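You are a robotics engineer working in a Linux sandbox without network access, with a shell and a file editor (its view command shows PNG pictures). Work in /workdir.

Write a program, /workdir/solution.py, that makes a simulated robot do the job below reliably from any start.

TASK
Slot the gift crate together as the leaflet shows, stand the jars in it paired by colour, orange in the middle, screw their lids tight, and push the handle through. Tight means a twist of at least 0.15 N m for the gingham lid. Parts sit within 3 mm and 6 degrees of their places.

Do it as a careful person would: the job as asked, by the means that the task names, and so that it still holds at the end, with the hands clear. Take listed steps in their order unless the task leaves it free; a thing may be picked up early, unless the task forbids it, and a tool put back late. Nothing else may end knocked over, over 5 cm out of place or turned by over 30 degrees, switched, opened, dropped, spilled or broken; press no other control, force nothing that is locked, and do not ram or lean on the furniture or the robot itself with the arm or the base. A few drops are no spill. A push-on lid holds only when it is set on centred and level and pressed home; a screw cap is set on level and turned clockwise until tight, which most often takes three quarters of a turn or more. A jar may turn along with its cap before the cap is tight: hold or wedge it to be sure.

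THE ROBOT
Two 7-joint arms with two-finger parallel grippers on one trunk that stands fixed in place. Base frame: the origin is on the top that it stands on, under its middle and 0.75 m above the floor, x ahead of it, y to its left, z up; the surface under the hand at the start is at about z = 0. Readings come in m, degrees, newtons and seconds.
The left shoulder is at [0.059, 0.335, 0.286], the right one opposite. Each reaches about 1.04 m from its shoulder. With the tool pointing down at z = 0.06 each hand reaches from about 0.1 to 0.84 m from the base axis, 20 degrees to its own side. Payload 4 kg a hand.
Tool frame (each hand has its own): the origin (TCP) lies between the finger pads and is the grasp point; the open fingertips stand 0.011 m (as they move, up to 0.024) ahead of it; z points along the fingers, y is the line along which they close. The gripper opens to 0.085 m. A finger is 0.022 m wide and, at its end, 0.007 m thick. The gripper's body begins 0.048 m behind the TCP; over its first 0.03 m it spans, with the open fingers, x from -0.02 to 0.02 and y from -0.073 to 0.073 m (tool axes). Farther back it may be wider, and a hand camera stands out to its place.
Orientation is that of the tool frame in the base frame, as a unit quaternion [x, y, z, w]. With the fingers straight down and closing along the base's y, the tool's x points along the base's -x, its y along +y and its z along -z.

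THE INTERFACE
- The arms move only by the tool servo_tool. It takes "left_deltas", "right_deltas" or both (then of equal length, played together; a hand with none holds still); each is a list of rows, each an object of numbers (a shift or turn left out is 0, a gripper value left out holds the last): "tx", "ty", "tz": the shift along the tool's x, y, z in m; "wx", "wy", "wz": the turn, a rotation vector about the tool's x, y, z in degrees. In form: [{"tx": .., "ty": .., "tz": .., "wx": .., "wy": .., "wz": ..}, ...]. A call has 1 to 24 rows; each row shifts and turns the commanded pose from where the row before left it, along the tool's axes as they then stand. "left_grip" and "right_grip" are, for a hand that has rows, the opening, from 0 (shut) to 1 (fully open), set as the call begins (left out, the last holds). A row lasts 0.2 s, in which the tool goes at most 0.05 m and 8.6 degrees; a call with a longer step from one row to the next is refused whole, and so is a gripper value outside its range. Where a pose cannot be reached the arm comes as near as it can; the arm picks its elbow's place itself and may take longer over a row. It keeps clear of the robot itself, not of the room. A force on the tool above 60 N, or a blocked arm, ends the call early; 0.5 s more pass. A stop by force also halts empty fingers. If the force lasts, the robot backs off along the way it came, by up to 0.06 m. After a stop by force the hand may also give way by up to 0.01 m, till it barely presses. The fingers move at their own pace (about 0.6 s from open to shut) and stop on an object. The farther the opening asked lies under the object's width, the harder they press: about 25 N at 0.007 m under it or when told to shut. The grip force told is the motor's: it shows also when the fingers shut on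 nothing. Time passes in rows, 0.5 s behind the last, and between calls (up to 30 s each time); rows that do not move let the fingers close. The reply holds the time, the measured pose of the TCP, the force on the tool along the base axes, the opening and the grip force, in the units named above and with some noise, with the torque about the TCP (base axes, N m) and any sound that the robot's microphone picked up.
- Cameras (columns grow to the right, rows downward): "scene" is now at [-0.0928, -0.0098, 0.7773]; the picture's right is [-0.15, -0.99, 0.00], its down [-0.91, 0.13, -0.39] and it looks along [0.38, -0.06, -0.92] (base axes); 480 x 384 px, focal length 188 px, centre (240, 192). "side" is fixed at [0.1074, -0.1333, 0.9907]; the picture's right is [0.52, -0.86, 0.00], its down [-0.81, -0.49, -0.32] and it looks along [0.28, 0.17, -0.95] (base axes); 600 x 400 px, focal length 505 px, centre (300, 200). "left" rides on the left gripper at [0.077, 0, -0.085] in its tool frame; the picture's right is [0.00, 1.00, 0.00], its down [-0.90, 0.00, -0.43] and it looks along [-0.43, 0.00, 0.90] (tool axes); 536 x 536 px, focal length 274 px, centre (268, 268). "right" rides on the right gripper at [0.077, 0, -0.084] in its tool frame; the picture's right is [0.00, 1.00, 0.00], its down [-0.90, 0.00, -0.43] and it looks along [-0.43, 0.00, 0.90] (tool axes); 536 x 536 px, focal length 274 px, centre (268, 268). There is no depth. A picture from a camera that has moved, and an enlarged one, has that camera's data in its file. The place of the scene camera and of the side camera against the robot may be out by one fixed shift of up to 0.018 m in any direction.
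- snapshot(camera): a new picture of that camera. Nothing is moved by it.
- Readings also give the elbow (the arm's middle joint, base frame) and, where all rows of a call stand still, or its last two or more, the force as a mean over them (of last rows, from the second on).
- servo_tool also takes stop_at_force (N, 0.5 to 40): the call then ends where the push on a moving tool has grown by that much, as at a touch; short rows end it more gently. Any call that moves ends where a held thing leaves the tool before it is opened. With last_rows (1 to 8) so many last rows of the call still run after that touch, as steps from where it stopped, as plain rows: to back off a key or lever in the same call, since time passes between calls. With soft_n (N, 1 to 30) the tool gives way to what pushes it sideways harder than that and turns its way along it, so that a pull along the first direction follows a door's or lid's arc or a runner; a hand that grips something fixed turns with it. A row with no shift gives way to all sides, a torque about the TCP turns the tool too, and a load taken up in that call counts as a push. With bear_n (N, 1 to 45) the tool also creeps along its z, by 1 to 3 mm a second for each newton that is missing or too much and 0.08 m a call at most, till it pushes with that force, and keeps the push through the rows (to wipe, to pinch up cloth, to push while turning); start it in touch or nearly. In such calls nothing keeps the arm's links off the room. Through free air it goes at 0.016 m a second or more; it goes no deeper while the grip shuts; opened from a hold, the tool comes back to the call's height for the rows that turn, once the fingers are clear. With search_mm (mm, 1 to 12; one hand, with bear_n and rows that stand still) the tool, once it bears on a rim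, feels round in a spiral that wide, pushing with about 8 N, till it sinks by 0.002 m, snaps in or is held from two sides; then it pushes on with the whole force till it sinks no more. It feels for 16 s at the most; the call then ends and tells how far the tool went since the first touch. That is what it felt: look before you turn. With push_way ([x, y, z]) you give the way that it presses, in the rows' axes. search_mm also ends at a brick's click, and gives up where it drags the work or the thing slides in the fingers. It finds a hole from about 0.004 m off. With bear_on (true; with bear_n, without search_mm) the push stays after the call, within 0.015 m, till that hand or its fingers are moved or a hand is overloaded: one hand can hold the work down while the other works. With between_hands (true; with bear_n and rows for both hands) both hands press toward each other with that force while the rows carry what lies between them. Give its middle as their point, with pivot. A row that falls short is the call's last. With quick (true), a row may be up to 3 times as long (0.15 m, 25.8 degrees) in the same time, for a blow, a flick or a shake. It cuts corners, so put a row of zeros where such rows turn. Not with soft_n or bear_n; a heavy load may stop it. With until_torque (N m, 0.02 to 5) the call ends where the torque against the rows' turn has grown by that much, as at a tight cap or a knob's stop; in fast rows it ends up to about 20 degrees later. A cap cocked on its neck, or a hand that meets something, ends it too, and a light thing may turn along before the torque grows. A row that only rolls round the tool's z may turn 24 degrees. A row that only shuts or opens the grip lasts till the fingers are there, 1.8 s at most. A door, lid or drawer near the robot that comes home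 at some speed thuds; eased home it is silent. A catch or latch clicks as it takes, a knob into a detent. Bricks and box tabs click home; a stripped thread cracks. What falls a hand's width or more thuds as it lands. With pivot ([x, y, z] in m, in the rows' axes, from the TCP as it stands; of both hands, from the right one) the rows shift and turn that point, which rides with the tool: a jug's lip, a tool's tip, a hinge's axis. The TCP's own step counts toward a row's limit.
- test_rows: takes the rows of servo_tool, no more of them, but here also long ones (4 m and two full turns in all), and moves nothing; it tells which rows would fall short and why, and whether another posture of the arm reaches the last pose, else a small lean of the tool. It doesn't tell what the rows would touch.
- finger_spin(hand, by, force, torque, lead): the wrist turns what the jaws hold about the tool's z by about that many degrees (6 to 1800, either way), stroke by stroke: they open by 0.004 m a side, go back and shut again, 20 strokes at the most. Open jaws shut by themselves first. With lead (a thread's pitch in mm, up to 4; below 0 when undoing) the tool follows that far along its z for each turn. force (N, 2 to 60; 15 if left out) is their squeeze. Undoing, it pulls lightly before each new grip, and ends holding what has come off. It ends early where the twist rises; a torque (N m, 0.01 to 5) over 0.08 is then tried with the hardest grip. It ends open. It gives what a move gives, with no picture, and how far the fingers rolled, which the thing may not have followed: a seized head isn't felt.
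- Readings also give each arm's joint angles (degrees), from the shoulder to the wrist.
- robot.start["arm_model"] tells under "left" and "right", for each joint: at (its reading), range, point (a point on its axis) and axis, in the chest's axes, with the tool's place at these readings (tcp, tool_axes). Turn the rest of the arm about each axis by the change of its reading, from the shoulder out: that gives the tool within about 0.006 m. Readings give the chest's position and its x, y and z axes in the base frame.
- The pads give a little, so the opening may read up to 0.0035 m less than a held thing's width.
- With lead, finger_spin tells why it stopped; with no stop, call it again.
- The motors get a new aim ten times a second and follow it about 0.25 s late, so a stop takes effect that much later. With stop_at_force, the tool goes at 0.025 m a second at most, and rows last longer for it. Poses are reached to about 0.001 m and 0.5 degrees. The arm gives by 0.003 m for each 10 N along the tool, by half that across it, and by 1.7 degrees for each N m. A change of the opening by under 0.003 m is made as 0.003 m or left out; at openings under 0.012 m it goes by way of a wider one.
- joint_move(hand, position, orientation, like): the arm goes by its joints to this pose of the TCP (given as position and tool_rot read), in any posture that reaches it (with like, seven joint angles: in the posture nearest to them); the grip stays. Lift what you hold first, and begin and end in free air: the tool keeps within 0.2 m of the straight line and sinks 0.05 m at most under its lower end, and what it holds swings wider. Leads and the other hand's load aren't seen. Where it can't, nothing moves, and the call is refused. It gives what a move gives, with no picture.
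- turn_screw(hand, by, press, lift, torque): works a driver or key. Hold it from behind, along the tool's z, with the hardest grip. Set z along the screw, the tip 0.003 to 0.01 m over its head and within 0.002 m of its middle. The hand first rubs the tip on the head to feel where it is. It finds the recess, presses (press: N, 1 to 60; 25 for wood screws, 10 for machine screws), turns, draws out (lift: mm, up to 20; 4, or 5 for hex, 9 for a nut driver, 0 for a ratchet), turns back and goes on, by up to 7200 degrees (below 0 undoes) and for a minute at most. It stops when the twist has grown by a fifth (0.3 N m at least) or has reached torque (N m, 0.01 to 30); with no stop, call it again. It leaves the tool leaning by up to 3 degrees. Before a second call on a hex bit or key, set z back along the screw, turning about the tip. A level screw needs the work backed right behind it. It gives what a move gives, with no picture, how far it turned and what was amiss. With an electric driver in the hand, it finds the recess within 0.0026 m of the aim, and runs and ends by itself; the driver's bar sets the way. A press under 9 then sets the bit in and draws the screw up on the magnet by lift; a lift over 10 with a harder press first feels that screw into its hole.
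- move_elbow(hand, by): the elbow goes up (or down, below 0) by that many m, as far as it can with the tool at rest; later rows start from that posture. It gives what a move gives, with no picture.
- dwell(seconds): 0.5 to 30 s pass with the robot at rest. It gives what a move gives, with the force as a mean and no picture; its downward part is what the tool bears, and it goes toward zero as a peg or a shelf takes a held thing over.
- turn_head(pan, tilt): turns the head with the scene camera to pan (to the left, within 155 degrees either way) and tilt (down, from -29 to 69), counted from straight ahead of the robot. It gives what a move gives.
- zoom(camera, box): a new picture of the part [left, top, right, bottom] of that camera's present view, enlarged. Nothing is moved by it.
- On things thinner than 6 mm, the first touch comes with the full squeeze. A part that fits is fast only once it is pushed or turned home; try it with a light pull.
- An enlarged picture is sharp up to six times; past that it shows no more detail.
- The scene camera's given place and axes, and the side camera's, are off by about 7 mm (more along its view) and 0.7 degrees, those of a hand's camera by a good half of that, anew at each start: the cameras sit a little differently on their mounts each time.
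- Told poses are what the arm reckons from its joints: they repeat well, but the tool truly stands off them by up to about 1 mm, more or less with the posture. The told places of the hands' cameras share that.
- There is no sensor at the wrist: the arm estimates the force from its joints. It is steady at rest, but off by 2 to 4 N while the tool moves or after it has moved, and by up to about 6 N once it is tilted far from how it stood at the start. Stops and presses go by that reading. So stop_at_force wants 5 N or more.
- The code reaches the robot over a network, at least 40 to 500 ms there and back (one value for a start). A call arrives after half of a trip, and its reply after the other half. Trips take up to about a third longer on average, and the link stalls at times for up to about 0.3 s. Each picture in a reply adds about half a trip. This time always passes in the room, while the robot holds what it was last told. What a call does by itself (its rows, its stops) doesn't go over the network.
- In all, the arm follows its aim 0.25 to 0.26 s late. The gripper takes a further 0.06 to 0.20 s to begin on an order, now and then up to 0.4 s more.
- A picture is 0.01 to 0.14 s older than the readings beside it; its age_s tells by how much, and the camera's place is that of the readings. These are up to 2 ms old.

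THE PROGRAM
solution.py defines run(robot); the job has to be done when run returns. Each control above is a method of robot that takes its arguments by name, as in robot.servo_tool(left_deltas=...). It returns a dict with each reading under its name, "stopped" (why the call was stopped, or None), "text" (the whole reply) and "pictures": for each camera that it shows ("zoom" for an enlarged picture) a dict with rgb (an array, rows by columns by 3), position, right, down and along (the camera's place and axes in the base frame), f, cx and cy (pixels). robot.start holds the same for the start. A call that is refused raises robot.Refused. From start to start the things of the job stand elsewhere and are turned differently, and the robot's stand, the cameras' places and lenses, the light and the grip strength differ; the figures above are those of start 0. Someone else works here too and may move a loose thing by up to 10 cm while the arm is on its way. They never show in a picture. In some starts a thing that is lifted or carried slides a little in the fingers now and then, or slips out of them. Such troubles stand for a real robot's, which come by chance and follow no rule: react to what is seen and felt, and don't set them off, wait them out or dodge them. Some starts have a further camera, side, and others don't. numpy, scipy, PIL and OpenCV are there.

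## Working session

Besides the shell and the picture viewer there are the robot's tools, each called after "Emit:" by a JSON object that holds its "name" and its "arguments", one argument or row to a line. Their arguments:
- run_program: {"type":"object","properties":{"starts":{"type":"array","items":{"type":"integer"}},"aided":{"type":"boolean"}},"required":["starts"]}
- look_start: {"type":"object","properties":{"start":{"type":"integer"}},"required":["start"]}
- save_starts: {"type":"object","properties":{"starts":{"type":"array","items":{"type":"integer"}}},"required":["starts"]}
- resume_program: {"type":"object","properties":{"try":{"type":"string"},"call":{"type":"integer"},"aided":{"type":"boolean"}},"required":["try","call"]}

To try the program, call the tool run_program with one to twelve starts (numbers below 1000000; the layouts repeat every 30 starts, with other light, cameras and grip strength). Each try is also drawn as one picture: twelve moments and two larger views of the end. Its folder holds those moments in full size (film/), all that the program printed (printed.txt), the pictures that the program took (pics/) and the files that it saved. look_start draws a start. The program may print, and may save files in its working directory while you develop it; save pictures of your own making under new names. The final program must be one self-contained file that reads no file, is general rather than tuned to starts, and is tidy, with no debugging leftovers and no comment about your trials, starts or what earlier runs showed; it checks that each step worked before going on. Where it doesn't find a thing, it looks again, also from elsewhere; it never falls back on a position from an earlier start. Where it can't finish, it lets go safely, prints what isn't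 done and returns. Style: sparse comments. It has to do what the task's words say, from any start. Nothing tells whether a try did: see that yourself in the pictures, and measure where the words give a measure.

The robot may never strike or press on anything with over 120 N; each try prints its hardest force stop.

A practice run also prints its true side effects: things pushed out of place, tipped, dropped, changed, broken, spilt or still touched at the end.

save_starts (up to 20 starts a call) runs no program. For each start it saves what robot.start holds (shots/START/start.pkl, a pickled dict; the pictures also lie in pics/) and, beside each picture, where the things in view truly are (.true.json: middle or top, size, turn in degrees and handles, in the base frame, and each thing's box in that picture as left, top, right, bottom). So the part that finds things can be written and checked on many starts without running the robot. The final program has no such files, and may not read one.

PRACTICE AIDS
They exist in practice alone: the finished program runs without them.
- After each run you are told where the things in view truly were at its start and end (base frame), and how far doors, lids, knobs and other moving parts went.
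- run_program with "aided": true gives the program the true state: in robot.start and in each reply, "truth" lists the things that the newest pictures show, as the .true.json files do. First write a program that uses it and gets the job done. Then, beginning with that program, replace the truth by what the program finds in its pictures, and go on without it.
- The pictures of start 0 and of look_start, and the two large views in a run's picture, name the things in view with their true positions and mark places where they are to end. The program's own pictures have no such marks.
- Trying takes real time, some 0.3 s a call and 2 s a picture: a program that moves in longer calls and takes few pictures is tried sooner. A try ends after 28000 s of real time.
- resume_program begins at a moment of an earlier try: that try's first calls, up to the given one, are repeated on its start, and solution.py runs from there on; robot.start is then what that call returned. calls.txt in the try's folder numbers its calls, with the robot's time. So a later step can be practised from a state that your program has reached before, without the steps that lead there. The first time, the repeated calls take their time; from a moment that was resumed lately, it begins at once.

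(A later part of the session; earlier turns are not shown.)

```bash
cd /workdir; cat src/d_arm.py src/e_plan.py
```

```text
# ---------------------------------------------------------------- arms

class Arm:
    """One arm with its camera. A stance is the tool's x, y, z, its yaw (unwrapped) and its lean about the base's x and y."""

    def __init__(self, robot, name):
        self.robot, self.name = robot, name
        self.side = 1 if name == 'left' else -1
        self.shoulder = np.array([0.059, 0.335 * self.side, 0.286])
        self.park = np.array([0.42, 0.42 * self.side, 0.33, 110 * self.side, 0, 0])
        self.mount, self.other, self.looks, self.asked = Mount(), None, 0, 0.085
        self.held = self.grasp = self.in_hand = None
        self.read(robot.start)
        self.stance = self.measured(heading(self.tool[:3, 3] - self.shoulder) + self.side * (160 - self.joints[6]))
        self.camera = inverse(self.tool) @ camera_pose(robot.start['pictures'][name])

    def read(self, reply):
        self.opening, self.twist = reply[self.name + '_opening'], reply[self.name + '_torque'][2]
        self.joints = np.array(reply[self.name + '_joint angles'])
        self.stands_at(pose(reply[self.name + '_position'], Rotation.from_quat(reply[self.name + '_tool_rot']).as_matrix()))

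    def stands_at(self, tool):
        self.tool = tool
        if self.held:
            self.held.T = tool @ self.in_hand

    def measured(self, yaw):
        return np.r_[self.tool[:3, 3], angles_of(self.tool[:3, :3], yaw)]

    def parked(self):
        return np.abs(self.stance[:3] - self.park[:3]).max() < 0.01

    def wound_up(self):
        """True when the elbow has passed over the shoulder and left the first joint turned the wrong way round."""
        return self.joints[1] < 0 and abs(self.joints[0]) > 100

    def unwind(self):
        like = np.r_[wrap(self.joints[0] + 180), -self.joints[1], wrap(self.joints[2] + 180), self.joints[3:]]
        turn = Rotation.from_matrix(facing(*self.stance[3:])).as_quat()
        self.read(self.robot.joint_move(hand=self.name, position=self.stance[:3].tolist(), orientation=turn.tolist(), like=like.tolist()))
        trace('unwound', self.name, like, self.joints)  # dbg

    def raise_elbow(self):
        self.read(self.robot.move_elbow(hand=self.name, by=0.2))

    def holds(self):
        return self.held is not None and abs(self.opening - self.grasp.width) < 4 * MM

    def yaw_room(self, stance):
        """Degrees left to the nearer end of the wrist's range."""
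        return 155 - abs(self.side * (stance[3] - heading(stance[:3] - self.shoulder)) - 160)

    def wrist(self, stance):
        """Where the wrist is, seen from the shoulder."""
        return stance[:3] - 0.31 * facing(*stance[3:])[:, 2] - self.shoulder

    def cramped(self, stance):
        return np.linalg.norm(self.wrist(stance)) < 0.255

    def reaches(self, stance, margin=0.012):
        wrist = self.wrist(stance)
        return (self.yaw_room(stance) >= 0 and np.hypot(*wrist[:2]) > 0.18 + margin and 0.255 + margin < np.linalg.norm(wrist) < 0.7
                and np.hypot(*(stance[:2] - self.other.shoulder[:2])) > 0.2 + 3 * margin)

    def stance_for(self, T):
        return np.r_[T[:3, 3], angles_of(T[:3, :3], heading(T[:3, 3] - self.shoulder) + self.side * 160)]

    def aim(self, target, distance, yaw, pitch=0.0, high=15.0):
        """The stance that shows the target so many degrees above the picture's middle."""
        R = rot('z', yaw) @ rot('y', pitch) @ DOWN
        camera = pose(R=R) @ self.camera
        return self.stance_for(pose(target - camera[:3, :3] @ rot('x', high)[:, 2] * distance - camera[:3, 3], R))

    def arc(self, start, goal):
        """Stances from start to goal on a curve round the shoulder, a row apart."""
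        a, b = ([np.hypot(*(s[:2] - self.shoulder[:2])), heading(s[:3] - self.shoulder), *s[2:]] for s in (start, goal))
        count = max(np.linalg.norm(goal[:3] - start[:3]) / 0.03, np.abs(goal[3:] - start[3:]).sum() / 8)
        return [np.r_[self.shoulder[:2] + s[0] * rot('z', s[1])[:2, 0], s[2:]] for s in np.linspace(a, b, int(count) + 2)[1:]]

    def rows(self, goals, step, turn):
        path = [self.stance]
        for goal in goals:
            change = goal - path[-1]
            count = int(np.ceil(max(np.linalg.norm(change[:3]) / step, np.abs(change[3:]).sum() / turn, 1)))
            path += list(np.linspace(path[-1], goal, count + 1)[1:])
        steps = [inverse(frame_of(a)) @ frame_of(b) for a, b in zip(path, path[1:])]
        return path, [dict(zip(('tx', 'ty', 'tz', 'wx', 'wy', 'wz'), map(float, [*T[:3, 3], *np.degrees(spin_of(T[:3, :3]))])))
                      for T in steps]

    def can_follow(self, goals):
        try:
            reply = self.robot.test_rows(**{self.name + '_deltas': self.rows(goals[::-1 - len(goals) // 12][::-1], 0.3, 60)[1]})
        except self.robot.Refused:
            return False
        trace('test', self.name, reply['text'][:300]) if 'fall short' in reply['text'] else 0  # dbg
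        return 'fall short' not in reply['text']

    def attempt(self, *goals, opening=None, step=0.04, turn=8.4, **options):
        """Go through the stances in straight lines; a repeated stance is a pause. Returns why it ended early, or None."""
        path, rows = self.rows(goals or [self.stance], step, turn)
        if opening is not None:
            self.asked, options[self.name + '_grip'] = opening, float(np.clip(opening / 0.085, 0, 1))
        for first in range(0, len(rows), 24):
            reply = self.robot.servo_tool(**{self.name + '_deltas': rows[first:first + 24]}, **options)
            self.read(reply)
            why = reply['stopped'] or ('out of reach' if 'out of reach' in reply['text'] else None)
            heard(reply, why)  # dbg
            if why:
                part = path[first:first + 25]
                line = np.vstack([np.linspace(a, b, 20) for a, b in zip(part, part[1:])])
                nearest = min(line, key=lambda stance: np.hypot(*np.multiply(apart(frame_of(stance), self.tool), (1, MM))))
                self.stance = nearest if "row's line" in why else self.measured(nearest[3])
                return why
        self.stance = path[-1]
        drift(self, path, options)  # dbg
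        if not close_to(frame_of(self.stance), self.tool, 4.5 * MM, 2) and not self.held:
            trace('off', self.name, apart(frame_of(self.stance), self.tool))  # dbg
            self.stance = self.measured(self.stance[3])
        return None

    def move(self, *goals, **options):
        self.check(self.attempt(*goals, **options))

    def check(self, why):
        if why:
            raise Trouble(f'the {self.name} arm was stopped: {why}')
        if self.held and not self.holds():
            raise Trouble(f'the {self.held.model.name} slipped out')

    def feel(self, *goals, force=7.0):
        """Go slowly till something is touched; True if so."""
        why = self.attempt(*goals, goals[-1], step=0.005, turn=3, stop_at_force=force)
        self.check(None)
        return why is not None

    def backed(self, distance, stance=None):
        """A stance drawn back along the fingers."""
        stance = self.stance if stance is None else stance
        return stance - np.r_[facing(*stance[3:])[:, 2] * distance, 0, 0, 0]

    def shut(self):
        self.move(self.stance, self.stance, opening=0)

    def let_go(self, opening):
        self.held = None
        self.move(self.stance, self.stance, opening=opening)

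    def look(self, free=True):
        """Take a picture. Its camera pose also tells where the tool stands, and in free air where it was sent."""
        reply = self.robot.snapshot(camera=self.name)
        picture = reply['pictures'][self.name]
        if free:
            self.looks += 1
            change = inverse(self.tool @ self.camera) @ camera_pose(picture)
            self.camera = self.camera @ pose(change[:3, 3] / self.looks, spin(spin_of(change[:3, :3]) / self.looks))
        self.stands_at(camera_pose(picture) @ inverse(self.camera))
        if free:
            self.stance = (self.stance + self.measured(self.stance[3])) / 2
        view = View(picture, self.mount, self.tool, self.opening, [(hand(self.other.opening), self.other.tool)])
        looked(self, view, reply)  # dbg
        return view


# ---------------------------------------------------------------- grasps

class Grasp:
    """The tool's pose G in a thing's frame, the width held, and the opening to come in with."""

    def __init__(self, G, width, play, cost):
        self.G, self.width, self.cost = G, width, cost
        self.entry, self.release = width + play, max(width + min(play, 6 * MM), 0.016)


def pinches(point, closing, approach, width, play, cost, leans=(0,)):
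    """Grasps whose fingertips reach a point; when they lean, their leading corner does. Sizes in mm."""
    for lean in leans:
        z = spin(np.multiply(closing, np.radians(lean))) @ approach
        for y in (np.array(closing), np.negative(closing)):
            x = np.cross(y, z)
            origin = np.multiply(point, MM) - z * tip_reach(width * MM) - x * 0.011 * np.sign(round(x @ approach, 6))
            yield Grasp(pose(origin, np.c_[x, y, z]), width * MM, play * MM, cost + (lean / 20) ** 2)


def plate_grasps(plate):
    half, top = plate.length / 2 / MM, plate.height / 2 / MM
    depth = min(26, 2 * top - 16)
    for x in np.arange(-(half // 7) + 2, half // 7 - 1) * 7:
        for way in (1, -1):
            pad = np.array([(x + a, 0, way * (top - b)) for a in range(-10, 11, 2) for b in np.linspace(1, depth, 7)]) * MM
            cover = np.mean(plate.distance(pad) < 0)
            if cover > 0.55:
                cost = (x / 30) ** 2 + 6 * (1 - cover)
                yield from pinches((x, 0, way * (top - depth)), (0, 1, 0), (0, 0, -way), 8, 14, cost, (0, -12, 12, -24, 24))
                yield from pinches((x, 0, way * (top - depth)), (0, 1, 0), (0, 0, -way), 8, 8, cost + 4)
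            if top < 35 and abs(x) < 50:
                for play, cost in ((12, 0), (6, 3)):
                    yield from pinches((x, -2.3 * way, 0), (0, 0, 1), (0, -way, 0), 2 * top, play, cost + (x / 40) ** 2, (0, -20, 20))
    for way in (1, -1):
        if plate is END:
            yield from pinches((0, -2.3 * way, 48), (1, 0, 0), (0, -way, 0), 33.5, 12, 4, (0, -20, 20))
        for x, z, width in {SHORT: [(27.75, -1, 46.5), (-27.75, -1, 46.5)],
                            LONG: [(55.75, 1, 46.5), (-55.75, 1, 46.5), (0, 1, 47)]}.get(plate, ()):
            yield from pinches((x, -0.8 * way, z * 8.7), (1, 0, 0), (0, -way, 0), width, 2.6, 12, (35 * way * z,))


@lru_cache(None)
def grasps(model):
    if isinstance(model, Plate):
        return list(plate_grasps(model))
    found = []
    if model is HANDLE:
        for end in (-1, 1):
            for depth, cost in ((9, 0), (4.3, 2)):
                found += pinches((-depth, 0, end * 90.5), (0, 1, 0), (-1, 0, 0), 12, 14, cost)
        return found
    for closing in ring(1, 0, 24)[:12]:
        for play, cost in ((14, 0), (7, 3)):
            depth, width = (16.5, 36) if model is JAR else (0.5, 42)
            found += pinches((0, 0, depth), closing, (0, 0, -1), width, play, cost)
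            for lean in (9, 18, 27)[:2 if model is JAR else 3]:
                found += pinches((0, 0, depth - lean / (9 if model is JAR else 6)), closing, (0, 0, -1), width, play, cost + 6, (-lean, lean))
    return found


class Planner:
    """Chooses arms and grasps for taking a thing and bringing it to one of its goal poses."""

    def __init__(self, room, thing, goals, views=(), failures=(), before=None):
        self.room, self.thing, self.goals, self.views, self.failures = room, thing, goals, views, failures
        self.obstacles = room.fixtures + [other for other in room.things if other is not thing]
        self.before, self.known = before, {}

    def effort(self, arm, tool):
        if tool[2, 2] > -0.5:
            return np.inf
        stance = arm.stance_for(tool)
        if not arm.reaches(stance, 0):
            return np.inf
        failed = sum(17 * close_to(where, tool, 0.012, 25) + 3 * close_to(where, tool, 0.05, 181) for who, where in self.failures if who is arm)
        return ((angle_between(tool[:3, 2], -UP) / 14) ** 2 + 4 * max(0, 1 - arm.yaw_room(stance) / 30)
                + 15 * max(0, -arm.side * stance[1]) + 8 * (not arm.reaches(stance, 0.008)) + failed)

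    def crowding(self, tool, *openings):
        key = (*(tool[:3].ravel() * 3000).round(), *openings)
            self.known[key] = 0.0
            for other in self.obstacles:
                room = min(gap(hand(opening), tool, other.model, other.T, 8 * MM) for opening in openings)
                self.known[key] += (4 - room / (2 * MM)) ** 2 if room > 0.3 * MM else np.inf
                if np.isinf(self.known[key]):
                    break

    def taking(self, arm, grasp, exact):
        tool = self.thing.T @ grasp.G
        cost = grasp.cost + self.effort(arm, tool)
        if self.before:
            cost += 6 * (arm is not self.before[0]) + 2 * (not close_to(tool, self.before[1], 1, 9))
        if exact and cost < np.inf:
            tips = box((-0.012, 0, 0.012), np.outer((-1, 1), grasp.entry / 2 + np.array([0, 0.004, 0.009])).ravel(),
                       [tip_reach(grasp.width) - 0.003])
            cost += self.crowding(tool, grasp.entry, grasp.width) + 40 * self.room.unswept(apply(tool, tips), self.views)
        return cost

    def placing(self, arm, grasp, exact, G=None):
        """The cost of the best goal for this grasp, and that goal."""
        best = np.inf, None
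        for goal in self.goals:
            tool = goal @ (grasp.G if G is None else G)
            cost = self.effort(arm, tool)
            if exact and cost < best[0]:
                cost += self.crowding(tool, grasp.release)
            if cost < best[0]:
                best = cost, goal
        return best

    def direct(self, arms):
        def cost(option, exact):
            taking = self.taking(*option, exact)
            return taking + self.placing(*option, exact)[0] if taking < np.inf else taking
        return cheapest([(arm, grasp) for arm in arms for grasp in grasps(self.thing.model)], cost)

    def partner(self, arm, grasp, G):
        """The best grasp for the other hand to take over with, while this one holds the thing at G."""
        def cost(second, exact):
            spread = angle_between(G[:3, 2], second.G[:3, 2])
            if not 65 < spread < 135:
                return np.inf
            total = second.cost + (self.placing(arm.other, second, exact)[0] if second.G[2, 2] < -0.9 else np.inf)
            if exact and total < np.inf:
                room = gap(hand(grasp.entry), G, hand(second.entry), second.G, 0.02)
                total += (10 - room / (2 * MM)) ** 2 / 4 if room > 7 * MM else np.inf
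            return total
        return cheapest(grasps(self.thing.model), cost)

    def choose(self, arms):
        """An arm and a grasp to take the thing with; a change of hands is allowed for where it has to be."""
        def cost(option, exact):
            taking = self.taking(*option, exact)
            return taking + self.partner(*option, option[1].G)[0] if exact and taking < np.inf else taking

        total, option = self.direct(arms)
        if option is None:
            total, option = cheapest([(arm, grasp) for arm in arms for grasp in grasps(self.thing.model)], cost, 25)
        trace('plan', self.thing.model.name, total, option and (option[0].name, option[0].stance_for(self.thing.T @ option[1].G), option[1].entry))  # dbg
        if option is None:
            raise Trouble(f'the {self.thing.model.name} is out of the fingers\' reach')
        return option


def cheapest(options, cost, most=200):
    """The option of least exact cost. The rough cost is never more than the exact one."""
    best, tested = (np.inf, None), 0
    for rough, option in sorted(((cost(option, False), option) for option in options), key=lambda entry: entry[0]):
        if rough >= best[0] or tested >= most:
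            break
        exact = cost(option, True)
        tested += exact < np.inf
        if exact < best[0]:
            best = exact, option
    return best
```

```bash
cd /workdir; sed -n 1,330p src/f_job.py
```

```text
# ---------------------------------------------------------------- the job

class Step:
    """A part's seat in the crate's frame and the way there: offsets x, y, z in mm and a yaw. The first is for looking."""

    def __init__(self, name, model, place, yaw=0, via=(), jam=None):
        self.name, self.model, self.via, self.jam = name, model, np.array(via, float), jam
        self.seat = pose(np.multiply(place, MM), rot('z', yaw))
        self.thing, self.turned, self.stalls, self.done = None, 0.0, 0, False


def leaflet_steps():
    cells = [(x, y, jam) for y, jam in ((56, 'cherry'), (0, 'apricot'), (-56, 'grape')) for x in (28, -28)]
    return [*(Step('end', END, (0, y, 73), 0, [(0, 0, 28, 0)]) for y in (-84, 84)),
            *(Step('side', SIDE, (x, 0, 40), 90, [(0, 0, 50, 0)]) for x in (-56, 56)),
            Step('long divider', LONG, (0, 0, 36), 90, [(0, 0, 52, 35), (0, 0, 42, 22), (0, 0, 6, 20), (0, 0, 6, 0)]),
            *(Step('short divider', SHORT, (0, y, 36), 0, [(0, 0, 50, 0)]) for y in (-28, 28)),
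            *(Step(jam + ' jar', JAR, (x, y, 47), 0, [(0, -y / 5, 64, 0), (0, 0, 58, 0)], jam) for x, y, jam in cells),
            *(Step(f'lid on a {jam} jar', LID, (x, y, 73.5), 0, [(0, -y / 5, 35, 0), (0, 0, 14, 0)]) for x, y, jam in cells),
            Step('handle', HANDLE, (0, 0, 121))]


class Strokes:
    """A hand that turns a lid on its jar, stroke by stroke between two yaws, and follows the lid by its checks."""

    def __init__(self, room, arm, step, low, high):
        self.room, self.arm, self.step, self.lid, self.low, self.high = room, arm, step, step.thing, low, high

    def above(self, yaw, rise):
        return np.r_[self.lid.place + UP * (tip_reach(LID_WIDTH) + 0.5 * MM + rise), yaw, 0, 0]

    def rise(self, angle):
        """How the lid moves along the thread when it turns anticlockwise by an angle."""
        turned = self.step.turned
        return UP * LEAD / 360 * (min(turned, THREAD) - min(turned - angle, THREAD)) * (not self.step.stalls)

    def follow(self, expected):
        """See how far the lid has turned."""
        view, near = self.arm.look(free=False), self.room.nearby(LID, self.lid.T, [self.lid])
        angle = weave(view, self.lid.T @ pose(R=rot('z', expected)), near)
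        if angle is None or not -3.5 * MM < self.arm.opening - LID_WIDTH < 2 * MM:
            raise Trouble('the lid is not between the fingers')
        went = expected + angle
        self.lid.seat = shifted(self.lid.seat, self.rise(went), rot('z', went))
        self.lid.T, self.step.turned = self.room.frame @ self.lid.seat, self.step.turned - went
        return went

    def take_hold(self, yaw):
        self.arm.move(self.above(yaw, 0.045), self.above(yaw, 0.02), step=0.02, opening=LID_WIDTH + 0.009)
        if self.arm.feel(self.above(yaw, 0)) and self.arm.tool[2, 3] > self.above(yaw, 1 * MM)[2]:
            raise Trouble('the fingers do not get round the lid')
        self.arm.shut()

    def leave(self):
        self.arm.let_go(LID_RELEASE)
        self.arm.move(*[self.arm.backed(0.045)] * 3, step=0.02)

    def stroke(self, by):
        """Turn anticlockwise by so many degrees at most. Returns how far the fingers and the lid went."""
        arm = self.arm
        first, last = (self.low, self.high) if by > 0 else (self.high, self.low)
        if abs(last - arm.stance[3]) < min(abs(by), 8):
            arm.let_go(LID_RELEASE)
            arm.move(*[np.r_[arm.stance[:3], first, 0, 0]] * 2)
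            arm.shut()
        by = np.sign(by) * min(abs(by), abs(last - arm.stance[3]))
        arm.move(*[arm.stance + np.r_[self.rise(by), by, 0, 0]] * 3, turn=5)
        went = self.follow(by / 2)
        trace('stroke', by, went, self.step.turned, arm.opening, 'twist', arm.twist); compare('stroke', self.lid)  # dbg
        return by, went

    def turn(self, by):
        for _ in range(12):
            by -= self.stroke(by)[1]
            if abs(by) < 2:
                return

    def screw(self):
        """Turn clockwise, near the end in short turns, till the lid stays behind the fingers under a firm twist."""
        step, lag, firmest = self.step, 0.0, 0.0
        for _ in range(45):
            moved, went = self.stroke(-9 if lag else -max(THREAD + 16 - step.turned, 9))
            lag, firmest = (lag + went - moved, max(firmest, self.arm.twist)) if went - moved > 2.5 else (0.0, self.arm.twist)
            if lag > 5 and firmest > TIGHT + 0.12 or lag > 24:
                break
        else:
            raise Trouble('the lid does not get tight')
        if step.turned < THREAD - 30:
            self.turn(step.turned + 30)
            self.arm.move(self.arm.backed(5 * MM), step=0.005)
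            self.arm.feel(self.arm.backed(-7 * MM), force=5.5)
            step.turned, self.lid.seat[2, 3] = 0.0, step.seat[2, 3]
            raise Trouble('the lid was cocked on its neck')
        if firmest < TIGHT + 0.05:
            raise Trouble('the fingers slip before the lid is tight')
        step.stalls += 1


class Job:
    def __init__(self, robot):
        self.arms = left, right = Arm(robot, 'left'), Arm(robot, 'right')
        left.other, right.other = right, left
        self.steps, self.room, self.failures, self.last_seen = leaflet_steps(), None, [], None

    def work(self):
        if not restore(self):  # dbg
            self.get_bearings()  # dedent
        for step in self.steps:
            if step.done: continue  # dbg
            checkpoint(self, step)  # dbg
            self.carry_out(step)
        checkpoint(self, None)  # dbg
        self.inspect()

    # Moving about

    def clearance(self, arm, stance, opening=None, but=()):
        tool = frame_of(stance)
        moving = [(hand(arm.opening if opening is None else opening), tool)]
        moving += [(arm.held.model, tool @ arm.in_hand)] if arm.held and arm.held not in but else []
        around = self.room.others(arm.held, *but) + [(thing.model, thing.T) for thing in self.room.fixtures]
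        around.append((hand(arm.other.opening), arm.other.tool))
        return min(gap(*one, *other, 0.02) for one in moving for other in around)

    def travel(self, arm, goal, opening=None):
        """Go to a stance, by way of the parking place if the arm has to be unwound."""
        why = None if arm.wound_up() else arm.attempt(*self.route(arm, goal, opening), opening=opening)
        if arm.wound_up():
            arm.attempt(*self.route(arm, arm.park, opening), opening=opening)
            arm.unwind()
            why = arm.attempt(*self.route(arm, goal, opening))
        if why == 'out of reach':
            arm.raise_elbow()
            why = arm.attempt(*self.route(arm, goal, opening))
        arm.check(why)

    def route(self, arm, goal, opening):
        """The way to a stance, as high up as it takes to pass everything."""
        start, widest = arm.stance, max(arm.opening, opening or 0)
        path = arm.arc(start, goal)
        if self.room:
            need = max(0.9 * min(self.clearance(arm, stance, widest) for stance in (start, goal)), 6 * MM)
            for height in np.arange(max(start[2], goal[2]), 0.42, 0.025):
                if not any(map(arm.cramped, path)) and all(self.clearance(arm, stance, widest) > need for stance in path):
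                    break
                up, over = (np.r_[stance[:2], height, stance[3:]] for stance in (start, goal))
                path = [up, up, *arm.arc(up, over), over, goal]
        return [*path, goal, goal]

    def park(self, arm):
        if not arm.parked():
            self.travel(arm, arm.park)

    def hover(self, arm, goal, opening):
        """The nearest free stance from which the hand can go straight to the goal."""
        stances = [arm.backed(distance, goal) for distance in np.arange(0.06, 0.2, 0.015)]
        return next((stance for stance in stances if self.clearance(arm, stance, opening) > 0.012), stances[-1])

    def vantage(self, arm, target, yaws, distance=0.2, pitch=0, high=15):
        for lean, extra in ((0, 0), (0, 0.04), (20, 0), (0, 0.08), (-15, 0.04), (20, 0.08), (0, 0.14), (35, 0.08)):
            for yaw in yaws:
                stance = arm.aim(target, distance + extra, yaw, pitch + lean, high)
                if arm.reaches(stance) and (not self.room or self.clearance(arm, stance) > 0.018):
                    return stance
        return None

    def view_of(self, arm, target, yaws, distance=0.2, pitch=0, high=15):
        stance = self.vantage(arm, target, yaws, distance, pitch, high)
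        if stance is None:
            raise Trouble('no place to look from')
        self.travel(arm, stance)
        return arm.look()

    # Looking round

    def get_bearings(self):
        for arm in self.arms:
            self.travel(arm, arm.park, 0.085)
        views, base = [], self.spot_base()
        for arm in self.arms:
            self.park(arm.other)
            own = []
            for turn in (0, 35):
                for yaw, pitch, distance in ((10, 0, 0.27), (90, 0, 0.27), (170, 15, 0.3), (170, -15, 0.28), (250, 0, 0.27)):
                    own.append(self.view_of(arm, base[:3, 3], [arm.side * (yaw - turn)], distance, pitch))
                found, score = calibrate(own, base)
                trace('calibrated', arm.name, score, found[:3, 3], arm.mount.error[:3, 3])  # dbg
                if score > 0.7:
                    break
                base = self.spot_base(arm)
            else:
                raise Trouble(f'the {arm.name} camera could not be calibrated')
            base = found
            views += own + self.scan(arm, base[:3, 3], 0)
        self.room = Room(views, base)
        self.take_stock(views)

    def spot_base(self, arm=None):
        arm = arm or self.arms[0]
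        for x, y, yaw in ((0.32, 0, 90), (0.32, 0, 180), (0.42, 0.1, 10), (0.3, -0.1, 140)):
            view = self.view_of(arm, np.array([x, y, MAT]), [arm.side * yaw], 0.34)
            base, score = find_base(view, (x, y), (0.25, 0.25))
            if score > 0.65:
                return base
        raise Trouble('the crate\'s base is not to be seen')

    def scan(self, arm, middle, turn):
        """Pictures of this arm's half of the table."""
        sights = ((0.19, 0.08, 200, 0), (0.16, 0.25, 180, 10), (-0.04, 0.27, 180, -5), (0.08, 0.27, 90, 10), (0.02, 0.3, 20, -10))
        views = []
        for x, y, yaw, pitch in sights:
            stance = arm.aim(np.array([middle[0] + x, middle[1] + y * arm.side, MAT]), 0.34, (yaw + turn) * arm.side, pitch)
            stance[0] = max(stance[0], arm.shoulder[0] + np.sqrt(max(0.27 ** 2 - (stance[1] - arm.shoulder[1]) ** 2, 0)))
            if arm.reaches(stance):
                self.travel(arm, stance, 0.085)
                views.append(arm.look())
        return views

    def take_stock(self, views):
        for model in (END, SIDE, HANDLE, LONG, SHORT, JAR, LID):
            missing = sum(step.model is model for step in self.steps) - sum(thing.model is model for thing in self.room.things)
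            if missing:
                self.room.things += self.room.search(model, views, missing)
        trace('stock', [(t.model.name, t.jam, t.place.round(3), round(t.score, 2)) for t in self.room.things if t.seat is None])  # dbg

    def look_about(self, place, turn):
        """Pictures of a place from several sides."""
        arm = self.arms[int(place[1] < 0)]
        self.park(arm.other)
        target = np.r_[place[:2], MAT]
        stances = [self.vantage(arm, target, [arm.side * (yaw + turn)], 0.28) for yaw in (30, 120, 210)]
        views = []
        for stance in (stance for stance in stances if stance is not None):
            self.travel(arm, stance, 0.085)
            views.append(arm.look())
        return views

    def find(self, step):
        """The loose things that suit a step; looks for them if none is known."""
        for turn in (None, 0, 45, -45):
            loose = [thing for thing in self.room.things if thing.model is step.model and thing.jam == step.jam and thing.seat is None]
            if loose:
                return loose
            if turn is None:
                views = [] if self.last_seen is None else self.look_about(self.last_seen, 0)
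            else:
                views = self.look_about(self.room.frame[:3, 3], turn)
                for arm in self.arms:
                    self.park(arm.other)
                    views += self.scan(arm, self.room.frame[:3, 3], turn)
            if views:
                self.take_stock(views)
        raise Trouble(f'no {step.name} is to be found')

    def find_crate(self, view):
        if not self.room.track_crate([view]):
            raise Trouble('the crate is not where it was')

    # Taking

    def goals(self, step):
        if step.model is HANDLE:
            return [self.room.frame @ step.seat @ pose([0, -way * 0.011, 0], rot('z', -90 * way) @ rot('y', -90)) @ pose(R=turn)
                    for way in (1, -1) for turn in (np.eye(3), rot('x', 180))]
        return [self.room.frame @ step.seat @ pose(R=turn) for turn in step.model.turns]

    def plan(self, step, thing, views=(), before=None):
        for _ in range(6):
            arm, grasp = Planner(self.room, thing, self.goals(step), views, self.failures, before).choose(self.arms)
            self.park(arm.other)
            goal = arm.stance_for(thing.T @ grasp.G)
            hover = self.hover(arm, goal, grasp.entry)
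            if arm.can_follow([*self.route(arm, hover, grasp.entry), goal]):
                return arm, grasp, hover
            self.failures.append((arm, frame_of(goal)))
        raise Trouble(f'the {step.name} is out of reach')

    def fetch(self, step):
        """Take a part for this step, looking at it closely first."""
        thing = min(self.find(step), key=lambda thing: thing.score < 0.62)
        self.last_seen = thing.place.copy()
        arm, grasp, hover = self.plan(step, thing)
        views = []
        for _ in range(7):
            if not views or views[-1].mount is not arm.mount:
                views = [self.view_of(arm, thing.place, hover[3] + np.array([70, -70, 110, -110, 35, -35, 0]))]
            elif len(views) > 1 and close_to(frame_of(hover), frame_of(arm.stance), 0.02, 16):
                break
            else:
                self.travel(arm, hover, grasp.entry)
                views.append(arm.look())
            before = thing.T
            if not self.room.track(thing, views[-3:]):
                raise Trouble(f'the {step.name} is not where it was')
            compare('seen', thing)  # dbg
            if not close_to(before, thing.T, 0.012, 180):
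                views = views[-1:]
            self.check_neighbours(thing, views)
            arm, grasp, hover = self.plan(step, thing, views, (arm, frame_of(hover)))
        else:
            raise Trouble(f'the {step.name} was not seen well enough')
        self.travel(arm, hover, grasp.entry)
        self.grip(arm, thing, grasp)
        arm.move(arm.backed(0.03), step=0.01)
        arm.move(self.hover(arm, arm.backed(-0.03), grasp.width))
        return arm

    def check_neighbours(self, thing, views):
        for other in list(self.room.things):
            if other.seat is None and other is not thing and np.linalg.norm(other.place - thing.place) < 0.16:
                if views[-1].sees(apply(other.T, other.model.corners), self.room.others(other)).mean() > 0.85 and len(views) == 1:
                    if not self.room.track(other, views):
                        trace('lost neighbour', other.model.name, other.place)  # dbg

    def grip(self, arm, thing, grasp):
        """Come in along the fingers and shut them on the thing."""
        goal, start = arm.stance_for(thing.T @ grasp.G), arm.stance
        blocked = arm.feel(goal) and np.linalg.norm(arm.tool[:3, 3] - goal[:3]) > 1.5 * MM
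        if not blocked:
            in_hand = inverse(grasp.G)
            in_hand[[0, 2], 3] = (inverse(arm.tool) @ thing.T)[[0, 2], 3]
            arm.shut()
            trace('grip', thing.model.name, arm.opening, grasp.width)  # dbg
            if -3.5 * MM < arm.opening - grasp.width < 2 * MM:
                arm.held, arm.grasp, arm.in_hand = thing, grasp, in_hand
                return
            arm.let_go(grasp.entry)
        self.failures.append((arm, frame_of(goal)))
```

```bash
cd /workdir; sed -n 330,645p src/f_job.py; cat src/z_debug.py; cat tools/build.py tools/off.py
```

```text
        self.failures.append((arm, frame_of(goal)))
        arm.move(start, step=0.015)
        raise Trouble(f'the {thing.model.name} was not gripped')

    def check_grip(self, arm, view):
        """See how the thing sits in the fingers now."""
        thing = arm.held
        compare('held before', thing)  # dbg
        free, axes = (3, 0.7, 2, 0.4, 5, 6 if thing.model in (JAR, LID) else 0.4), view.tool[:3, :3]
        if thing.model is LID:
            T, score = fit_checks(thing.T, [view], free, axes=axes, turns=[0])
        else:
            T, score = best_fit(thing.model, thing.T, [view], free, axes=axes, enough=0.6)
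        if score > 0.45 and not (thing.model is JAR and close_to(T, thing.T, 2.8 * MM, 5)):
            arm.in_hand, thing.T = inverse(view.tool) @ T, T
        compare('held %.2f' % score, thing)  # dbg

    def hand_over(self, giver, planner):
        thing, taker, first = giver.held, giver.other, inverse(giver.in_hand)
        second = planner.partner(giver, giver.grasp, first)[1]
        if second is None:
            raise Trouble(f'the {thing.model.name} can not be brought upright')
        middle, across = unit(first[:3, 2] + second.G[:3, 2]), unit(first[:3, 2] - second.G[:3, 2]) * giver.side
        R = np.array([np.cross(across, middle), -across, -middle])
        T = pose([0.42, 0, 0.24] - R @ (first[:3, 3] + second.G[:3, 3]) / 2, R)
        self.travel(giver, giver.stance_for(T @ first))
        self.check_grip(giver, giver.look())
        views = []
        for distance in (0.1, 0.06):
            stance = taker.backed(distance, taker.stance_for(thing.T @ second.G))
            if not views:
                stance = taker.aim(thing.place, 0.19, stance[3] - 25 * taker.side)
                stance = stance if self.clearance(taker, stance) > 0.015 else taker.backed(0.06, stance)
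            self.travel(taker, stance, second.entry)
            views.append(taker.look())
            seen = self.room.measure(thing.model, thing.T, views, [thing], 0.72)
            compare('offered %.2f' % seen.score, seen)  # dbg
            if seen.score > 0.5:
                giver.in_hand, thing.T = inverse(giver.tool) @ seen.T, seen.T
        taker.move(taker.backed(0.055, taker.stance_for(thing.T @ second.G)))
        self.grip(taker, thing, second)
        giver.let_go(giver.grasp.release)
        giver.move(giver.backed(0.08), step=0.015)
        self.park(giver)
        return taker

    # Putting in

    def carry_out(self, step):
        self.failures = []
        for _ in range(7):
            try:
                if step.thing is None:
                    arm = next((arm for arm in self.arms if arm.held), None) or self.fetch(step)
                    (self.thread_handle if step.model is HANDLE else self.fit_part)(arm, step)
                if step.model is LID:
                    self.tighten(step)
                step.done = True
                return
            except Trouble as trouble:
                print(f'{step.name}: {trouble}')
                trace('TROUBLE', trouble)  # dbg
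                self.regroup()
        raise Trouble(f'the {step.name} would not go in')

    def regroup(self):
        """After a mishap: draw both hands up, and forget a thing that has left the fingers."""
        for arm in self.arms:
            if arm.held and not arm.holds():
                self.last_seen = arm.held.place.copy()
                self.room.things.remove(arm.held)
                arm.held = None
            if arm.stance[2] < 0.25:
                if not arm.held:
                    arm.attempt(arm.stance, arm.stance, opening=max(arm.asked, arm.opening + 6 * MM * (arm.asked == 0)))
                arm.attempt(arm.backed(0.05), step=0.015)
                arm.attempt(np.r_[arm.stance[:2], max(arm.stance[2], 0.25), arm.stance[3:]], step=0.025)

    def fit_part(self, arm, step):
        """Put the held thing in its seat, let go and check it."""
        thing = arm.held
        planner = Planner(self.room, thing, self.goals(step))
        if planner.placing(arm, arm.grasp, True, inverse(arm.in_hand))[1] is None:
            arm = self.hand_over(arm, planner)
        goal = planner.placing(arm, arm.grasp, True, inverse(arm.in_hand))[1]
        if goal is None:
            raise Trouble(f'no room for the hand at the {step.name}\'s seat')
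        seat = inverse(self.room.frame) @ goal
        self.lower(arm, step, seat)
        arm.let_go(arm.grasp.release)
        arm.move(self.hover(arm, arm.stance, arm.opening), step=0.02)
        if not self.sits_in(arm, thing, seat):
            raise Trouble(f'the {step.name} is not in its place')
        self.adopt(step, thing)

    def adopt(self, step, thing):
        """Note that a thing is now part of the crate."""
        step.thing = thing
        if step.model is LID:
            step.turned = -wrap(heading(self.jar_under(step).seat[:3, 0]), 90)
        self.room.seat(thing, thing.T if step.model in (JAR, LID) else self.room.frame @ step.seat, step.seat[2, 3])

    def lower(self, arm, step, seat):
        """Bring the held thing over its seat, look, and set it in; where it catches, look again and try beside."""
        def stance(offset):
            return arm.stance_for(self.room.frame @ shifted(seat, offset[:3] * MM, rot('z', offset[3])) @ inverse(arm.in_hand))

        def look(*rises):
            views = []
            for rise in rises:
                self.travel(arm, stance(step.via[0] + [0, 0, rise, 0]))
                views.append(arm.look())
                self.check_grip(arm, views[-1])
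                self.find_crate(views[-1])
            if step.model is LID:
                self.room.locate_jar(self.jar_under(step), views[:1], 3, 0)
                compare('jar', self.jar_under(step))  # dbg
                step.seat[:2, 3] = seat[:2, 3] = self.jar_under(step).seat[:2, 3]

        for attempt, (x, y) in enumerate(((0, 0), (0, 0), (1.5, 0), (-1.5, 0), (0, 1.5), (0, -1.5))):
            look(*((55, 0) if step.model is LID else (0,) if attempt else (40, 0)))
            path = [stance(offset + [x, y, 0, 0]) for offset in step.via]
            arm.move(path[0], path[0], step=0.01)
            arm.feel(*path[1:], stance(np.array([x, y, -2.5, 0])), force=5.5 if step.model is LID else 8)
            short = arm.held.place[2] - (self.room.frame @ seat)[2, 3]
            trace('lowered', x, y, short); compare('lowered', arm.held)  # dbg
            if short < (2.5 if step.model is LID else 4) * MM:
                return
            arm.move(*[s for s in path[::-1] if s[2] > arm.stance[2]], step=0.01)
        raise Trouble(f'the {arm.held.model.name} catches')

    def sits_in(self, arm, thing, seat):
        """Measure a part that was let go, from a second side if the first leaves doubt."""
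        arm.move(arm.stance)
        views = [arm.look()]
        while True:
            self.find_crate(views[-1])
            seen = self.room.measure_lid(thing, views) if thing.model is LID else self.room.measure(thing.model, thing.T, views, [thing], 0.6)
            compare('placed %.2f' % seen.score, seen)  # dbg
            goal = self.room.frame @ seat
            trace('placed', (seen.place - goal[:3, 3]) * 1000, apart(seen.T, goal))  # dbg
            if seen.score > 0.45 and close_to(seen.T, goal, *{JAR: (3.5 * MM, 10), LID: (4.5 * MM, 12)}.get(thing.model, (2.8 * MM, 3))):
                thing.T = seen.T
                return True
            if len(views) == 3:
                thing.T = seen.T
                return False
            views.append(self.view_of(arm, thing.place, arm.stance[3] + np.array([70, -70, 140, -140])))

    # Lids

    def jar_under(self, step):
        return min((s.thing for s in self.steps if s.model is JAR), key=lambda jar: np.linalg.norm(jar.seat[:2, 3] - step.seat[:2, 3]))

    def stroke_range(self, arm, lid, jar):
        """The widest yaws between which the open hand can sweep round a lid with the lid in view."""
        place, top = lid.place + UP * (tip_reach(LID_WIDTH) - 1 * MM), lid.place + UP * LID.height / 2
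        around = self.room.nearby(LID, lid.T, [lid, jar], 0.1)

        def fits(yaw):
            tool = pose(place, facing(yaw))
            eye = apply(tool, arm.camera[:3, 3])
            return arm.reaches(np.r_[place, yaw, 0, 0], 0) and all(
                gap(hand(LID_RELEASE), tool, model, T, 1 * MM) > 0.3 * MM
                and not model.hides(apply(inverse(T), [top]), apply(inverse(T), eye), 2 * MM)[0] for model, T in around)

        yaws = heading(place - arm.shoulder) + arm.side * 160 + np.arange(-150, 151, 3)
        spans = np.flatnonzero(np.diff(np.r_[0, [fits(yaw) for yaw in yaws], 0])).reshape(-1, 2)
        trace('spans', arm.name, [(yaws[a].round(), yaws[b - 1].round()) for a, b in spans])  # dbg
        if not len(spans):
            return 0.0, 0.0
        first, last = max(spans, key=lambda span: min(span[1] - span[0], 23) - abs(span.mean() - 50) / 100)
        middle, half = (yaws[first] + yaws[last - 1]) / 2, min((yaws[last - 1] - yaws[first]) / 2 - 2, 31)
        return middle - half, middle + half

    def view_lid(self, arm, step):
        """Look at a lid on its jar. Returns by how many degrees the jar stands askew in its cell."""
        lid, jar, view = step.thing, self.jar_under(step), arm.look()
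        self.find_crate(view)
        seen = self.room.measure_lid(lid, [view])
        compare('lid on %.2f' % seen.score, seen)  # dbg
        if seen.score > 0.45:
            step.turned -= wrap(heading(seen.T[:3, 0]) - heading(lid.T[:3, 0]))
            self.room.seat(lid, seen.T, lid.seat[2, 3])
        self.room.seat(jar, pose(lid.place, jar.T[:3, :3]), jar.seat[2, 3])
        self.room.locate_jar(jar, [view], 1, 24)
        compare('jar skew %.1f threaded %.1f' % (wrap(heading(jar.seat[:3, 0]), 90), step.turned + wrap(heading(jar.seat[:3, 0]), 90)), jar)  # dbg
        return wrap(heading(jar.seat[:3, 0]), 90)

    def tighten(self, step):
        """Screw a lid tight, which wedges its jar in the cell, and then turn the jar square again."""
        ranges = {arm: self.stroke_range(arm, step.thing, self.jar_under(step)) for arm in self.arms}
        arm = max(self.arms, key=lambda arm: np.ptp(ranges[arm]) + 12 * (not arm.parked()))
        if np.ptp(ranges[arm]) < 18:
            raise Trouble('no room to turn the lid')
        self.park(arm.other)
        strokes = Strokes(self.room, arm, step, *ranges[arm])
        self.travel(arm, strokes.above(strokes.high, 0.045), LID_WIDTH + 0.009)
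        for _ in range(5):
            skew = self.view_lid(arm, step)
            if step.stalls < 1 + (step.turned + skew < THREAD - 5):
                strokes.take_hold(strokes.high)
                strokes.screw()
                skew = np.clip(THREAD - 1 - step.turned, -36, -15)
            elif abs(skew) > 4:
                strokes.take_hold(strokes.high if skew > 0 else strokes.low)
            else:
                return
            strokes.turn(-skew)
            strokes.leave()
        raise Trouble('the jar does not stand square')

    # Handle

    def sight_tip(self, arm, end, tip):
        """Have the free hand look at the handle beside this end, and note how it lies in the fingers."""
        handle, views = arm.held, []
        hole = apply(end.T, END.hole)
        for yaw in sorted(heading(self.room.frame[:3, 0]) + np.array([0, 180]), key=lambda yaw: abs(wrap(yaw - arm.other.stance[3]))):
            view = self.view_of(arm.other, hole, [yaw], 0.19, -5, -8)
            T, score = best_fit(END, end.T, [view], (3, 3, 3, 2, 0.5, 0.5), self.room.others(end), end.T[:3, :3], 0.7)
            trace('end', score, (apply(T, END.hole) - hole) * 1000)  # dbg
            view.told, view.tool = (shifted(P, hole - apply(T, END.hole)) for P in (view.told, view.tool))
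            views.append(view)
        T, score = best_fit(HANDLE, handle.T, views, (2, 2, 3, 1.6, 1.6, 0), self.room.others(handle), handle.T[:3, :3], 0.7)
        trace('tip', score, (apply(T, tip) - apply(handle.T, tip)) * 1000); compare('handle', Thing(HANDLE, T))  # dbg
        if score < 0.4:
            raise Trouble('the handle is not to be seen')
        return T

    def thread_handle(self, arm, step):
        handle = arm.held
        goal = Planner(self.room, handle, self.goals(step)).placing(arm, arm.grasp, True, inverse(arm.in_hand))[1]
        if goal is None:
            raise Trouble('no room to push the handle in')
        seat = inverse(self.room.frame) @ goal
        tip = np.array([0, 0, -np.sign(arm.grasp.G[2, 3]) * HANDLE.height / 2])
        way = unit(seat[:3, :3] @ tip)
        near, far = sorted((s.thing for s in self.steps if s.model is END), key=lambda end: end.seat[:3, 3] @ way)

        def stance(short, rise=0.0):
            return arm.stance_for(self.room.frame @ shifted(seat, UP * rise - way * short) @ inverse(arm.in_hand))

        def advance(distance):
            along = unit(handle.T[:3, :3] @ tip)
            if arm.feel(arm.stance + np.r_[along * distance, 0, 0, 0], force=6):
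                arm.move(arm.stance - np.r_[along * 0.012, 0, 0, 0], step=0.01)
                raise Trouble('the handle catches')
            compare('advanced', handle)  # dbg

        arm.other.let_go(0.085)
        self.travel(arm, stance(0.2, 0.05))
        view = arm.look()
        self.check_grip(arm, view)
        self.travel(arm, stance(0.188))
        for _ in range(3):
            T = self.sight_tip(arm, near, tip)
            error = np.linalg.norm(apply(T, tip) - apply(handle.T, tip))
            arm.in_hand = inverse(arm.tool) @ T
            arm.move(*[stance(0.185)] * 3, step=0.01)
            if error < 1 * MM:
                break
        advance(0.03)
        advance(0.138)
        for _ in range(3):
            T = self.sight_tip(arm, far, tip)
            arm.in_hand = inverse(arm.tool) @ T
            pivot, hole = apply(near.T, END.hole), apply(far.T, END.hole)
            turn = np.cross(unit(apply(T, tip) - pivot), unit(hole - pivot))
            swung = pose(pivot, spin(turn)) @ pose(-pivot) @ frame_of(arm.stance)
            arm.move(*[arm.stance_for(swung)] * 3, step=0.005)
            if np.linalg.norm(turn) * 0.16 < 0.8 * MM:
                break
        advance((apply(self.room.frame @ seat, tip) - apply(handle.T, tip)) @ self.room.frame[:3, :3] @ way)
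        self.park(arm.other)
        grasp, along = arm.grasp, np.r_[unit(handle.T[:3, :3] @ tip), 0, 0, 0]
        arm.let_go(grasp.entry)
        arm.move(*[arm.stance - along * 0.011] * 2, step=0.01)
        arm.shut()
        arm.feel(arm.stance + along * 0.011, force=8)
        arm.let_go(grasp.entry)
        arm.move(arm.stance - along * 0.02, step=0.01)
        arm.move(arm.backed(0.08))
        handle.seat = shifted(seat, way * 0.011)
        handle.T = self.room.frame @ handle.seat
        step.thing = handle

    # The end

    def inspect(self):
        views = self.look_about(self.room.frame[:3, 3], 0)
        self.room.track_crate(views)
        for step in self.steps:
            seen = self.room.measure(step.model, step.thing.T, views, [step.thing])
            compare('final %.2f' % seen.score, seen)  # dbg

    def withdraw(self):
        """Put down what is held and take both hands away."""
        for arm in self.arms:
            self.park(arm)


def run(robot):
    job = Job(robot)
    try:
        job.work()
    except (Trouble, robot.Refused) as trouble:
        print('Stopped:', trouble)
    job.withdraw()
    left = [step.name for step in job.steps if not step.done]
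    print('Not done: ' + ', '.join(left) if left else 'The crate is packed.')
    finish(job)  # dbg


import builtins, time, pickle, os
np.set_printoptions(precision=4, suppress=True, linewidth=200)
STATE = dict(calls=0, truth=[], t=0, looks=[], t0=time.time(), job=None)
MODELS = {m.name: m for m in (BASE, END, SIDE, LONG, SHORT, JAR, LID, HANDLE)}
def fmt(a):
    if isinstance(a, (float, np.floating)): return '%.4g' % a
    if isinstance(a, np.ndarray) and a.shape == (4, 4): return '%s y%.2f' % ((a[:3, 3] * 1000).round(1), heading(a[:3, 0]))
    if isinstance(a, (tuple, list)): return '(' + ' '.join(map(fmt, a)) + ')'
    return str(a)
def trace(*a):
    with open('log.txt', 'a') as f: builtins.print('%d %.0f' % (STATE['calls'], STATE['t']), *map(fmt, a), file=f)
def heard(reply, why):
    sounds = [l for l in reply['text'].split('\n') if 'sound' in l or 'heard' in l or 'microphone' in l]
    if sounds or why: trace('  ..', (why or '')[:100], sounds or '', [l[:200] for l in reply['text'].split('\n') if 'out of reach' in l] or '')
def drift(arm, path, options):
    with open('drift.txt', 'a') as f: builtins.print(STATE['calls'], arm.name[0], 'H' if arm.held else '-', len(path) - 1, '%.0f' % (1000 * np.linalg.norm(path[0][:3] - path[-1][:3])), list(options), ((arm.measured(arm.stance[3]) - arm.stance) * [1e3, 1e3, 1e3, 1, 1, 1]).round(1), arm.joints.round(), file=f)
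def looked(arm, view, reply):
    drift(arm, [arm.stance], {'look': 1})
    STATE['looks'].append(dict(call=STATE['calls'], arm=arm.name, tool=view.tool, opening=view.opening, other=(arm.other.opening, arm.other.tool),
        held=arm.held and (arm.held.model.name, arm.in_hand), truth=reply.get('truth'), things=dump(STATE['job'].room) if STATE['job'].room else None))
def dump(room):
    return dict(frame=room.frame, things=[(t.model.name, t.T, t.score, t.jam, t.seat) for t in room.things])
def compare(tag, thing):
    c = [t for t in STATE['truth'] if thing.model.name in t['name']]
    if not c: return trace(tag, thing.model.name, thing.T, 'tilt %.1f' % angle_between(thing.T[:3, 2], UP))
    t = min(c, key=lambda t: np.linalg.norm(t['centre'] - thing.place))
    if np.linalg.norm(t['centre'] - thing.place) > 0.03: return trace(tag, thing.model.name, thing.T, 'tilt %.1f' % angle_between(thing.T[:3, 2], UP))
    trace(tag, thing.model.name, 'err', ((thing.place - t['centre']) * 1000).round(1), 'true', np.array(t['centre']), 'yaw %.1f/%s' % (heading(thing.T[:3, 0]), t['yaw']), 'tilt %.1f/%s' % (angle_between(thing.T[:3, 2], UP), t.get('tilt')))
def save(job):
    pickle.dump(dict(looks=STATE['looks'], mounts={a.name: (a.mount.error, a.mount.gain) for a in job.arms}), open('looks.pkl', 'wb'))
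def checkpoint(job, step):
    r = job.room; k = job.steps.index(step) if step else len(job.steps)
    trace('=== step', k, step and step.name, 'real %.0f' % (time.time() - STATE['t0']))
    pickle.dump(dict(calls=STATE['calls'], room=dump(r), done=[s.thing and r.things.index(s.thing) for s in job.steps],
        rest={n: getattr(r, n) for n in ('centre', 'half', 'tray', 'tray_half')}, fixtures=[(f.model.pieces, f.T) for f in r.fixtures],
        arms=[(a.stance, a.mount.error, a.mount.gain, a.camera) for a in job.arms]), open('state%d.pkl' % k, 'wb'))
    save(job)
def restore(job):
    STATE['job'] = job
    if not RESUME: return False
    d = pickle.load(open(RESUME, 'rb')); STATE['calls'] = d['calls']
    r = job.room = Room.__new__(Room); r.__dict__.update(d['rest']); r.frame = d['room']['frame']; r.things = []
    r.fixtures = [Thing(Solid(p), T) for p, T in d['fixtures']]; r.leaflet = r.fixtures[2] if len(r.fixtures) > 2 else None
    for name, T, score, jam, seat in d['room']['things']:
        t = Thing(MODELS[name], T, score); t.jam, t.seat = jam, seat; r.things.append(t)
    for s, k in zip(job.steps, d['done']): s.thing = k and r.things[k]; s.done = bool(k)
    for a, (stance, error, gain, camera) in zip(job.arms, d['arms']):
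        a.stance, a.mount.error, a.mount.gain, a.camera, a.looks = stance, error, gain, camera, 1 if '016' in RESUME else 15
    return True
def finish(job):
    save(job); trace('=== end real %.0f' % (time.time() - STATE['t0']))
class Spy:
    def __init__(self, robot):
        self.robot, self.start, self.Refused = robot, dict(robot.start), robot.Refused
        if RESUME: self.start['pictures'] = pickle.load(open('/workdir/shots/0/start.pkl', 'rb'))['pictures']
    def __getattr__(self, name):
        def call(**k):
            STATE['calls'] += 1
            reply = getattr(self.robot, name)(**k)
            STATE['truth'] = reply.get('truth') or STATE['truth']; STATE['t'] = reply.get('time_s', STATE['t'])
            return reply
        return call
plain_run = run
def run(robot):
    try:
        plain_run(Spy(robot))
    except Exception:
        import traceback; trace(traceback.format_exc()); save(STATE['job']); raise
"""build.py dev [resume state file] | final"""
import sys, glob, re
text=''.join(open(f).read() for f in sorted(glob.glob('/workdir/src/[a-y]_*.py')))
if sys.argv[1]=='dev':
    text+=open('/workdir/src/z_debug.py').read()+'RESUME = %r\n'%(('/workdir/'+sys.argv[2]) if len(sys.argv)>2 else None)
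else:
    lines=[l for l in text.split('\n') if not l.endswith('# dbg')]
    text='\n'.join(l[4:-len('  # dedent')] if l.endswith('# dedent') else l for l in lines)
compile(text,'solution.py','exec')
open('/workdir/solution.py','w').write(text); print(len(text.split('\n')),'lines')
import sys,time; sys.path.insert(0,'tools'); sys.path.insert(0,'.')
import solution as S, det, dev, pickle, numpy as np
from solution import *
from dev import draw, draw_solid, mont, load, truth
S.trace=lambda *a: print(*map(S.fmt,a))
for name in ('View','Mount'): setattr(dev,name,getattr(S,name))
for n in ('find_base','calibrate','Room'): setattr(det,n,getattr(S,n))
class Rb: pass
def survey_job(s):
    views,room=det.setup(f'runs/012_start{s}')
    rb=Rb(); rb.start=pickle.load(open(f'shots/{s%30}/start.pkl','rb'))
    job=Job(rb); job.room=room
    for a in job.arms: a.stance=a.park; a.tool=frame_of(a.park)
    return job,views
def replay(run):
    d=pickle.load(open(run+'/looks.pkl','rb')); mounts={}
    for n,(e,g) in d['mounts'].items(): mounts[n]=S.Mount(); mounts[n].error,mounts[n].gain=e,g
    import glob; out=[]
    files={n:sorted(f for f in glob.glob(f'{run}/pics/*_{n}.png') if not f.endswith(f'/000_{n}.png')) for n in mounts}
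    for n in files: files[n].sort(key=lambda f:int(f.split('/')[-1].split('_')[0]))
    for n in files:
        k=sum(l['arm']==n for l in d['looks']); files[n]=files[n][len(files[n])-k:] if 'end real' in open(run+'/log.txt').read() else files[n]
    for l in d['looks']:
        f=files[l['arm']].pop(0)
        v=S.View(load(f),mounts[l['arm']],l['tool'],l['opening'],[(hand(l['other'][0]),l['other'][1])]); v.info=l; v.file=f; v.call=l['call']; out.append(v)
    return out
class R(Room):
    def __init__(s,d,state=None):
        s.frame=d['frame']; s.things=[]
        if state:
            st=pickle.load(open(state,'rb')); s.__dict__.update(st['rest'])
            s.fixtures=[Thing(Solid(p),T) for p,T in st['fixtures']]; s.leaflet=s.fixtures[2] if len(s.fixtures)>2 else None
        for name,T,score,jam,seat in d['things']:
            t=Thing(S.MODELS[name],T,score); t.jam,t.seat=jam,seat; s.things.append(t)
from PIL import Image
def crop(v,centre,half=45,k=5,marks=()):
    c=np.round(v.project(np.asarray(centre))).astype(int); im=cv2.copyMakeBorder(v.rgb.astype(np.uint8),300,300,300,300,0)
    im=cv2.resize(im[300+c[1]-half:300+c[1]+half,300+c[0]-half:300+c[0]+half],None,fx=k,fy=k,interpolation=cv2.INTER_CUBIC)
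    for pts,col in marks:
        for p in (v.project(pts)-c+half+0.5)*k-0.5: cv2.circle(im,(int(round(p[0])),int(round(p[1]))),1,col,-1)
    return im
def sheet(ims,n=4,path='v/m.png'):
    ims=list(ims); ims+=[ims[0]*0]*(-len(ims)%n)
    Image.fromarray(np.vstack([np.hstack(ims[i:i+n]) for i in range(0,len(ims),n)])).save(path)
```

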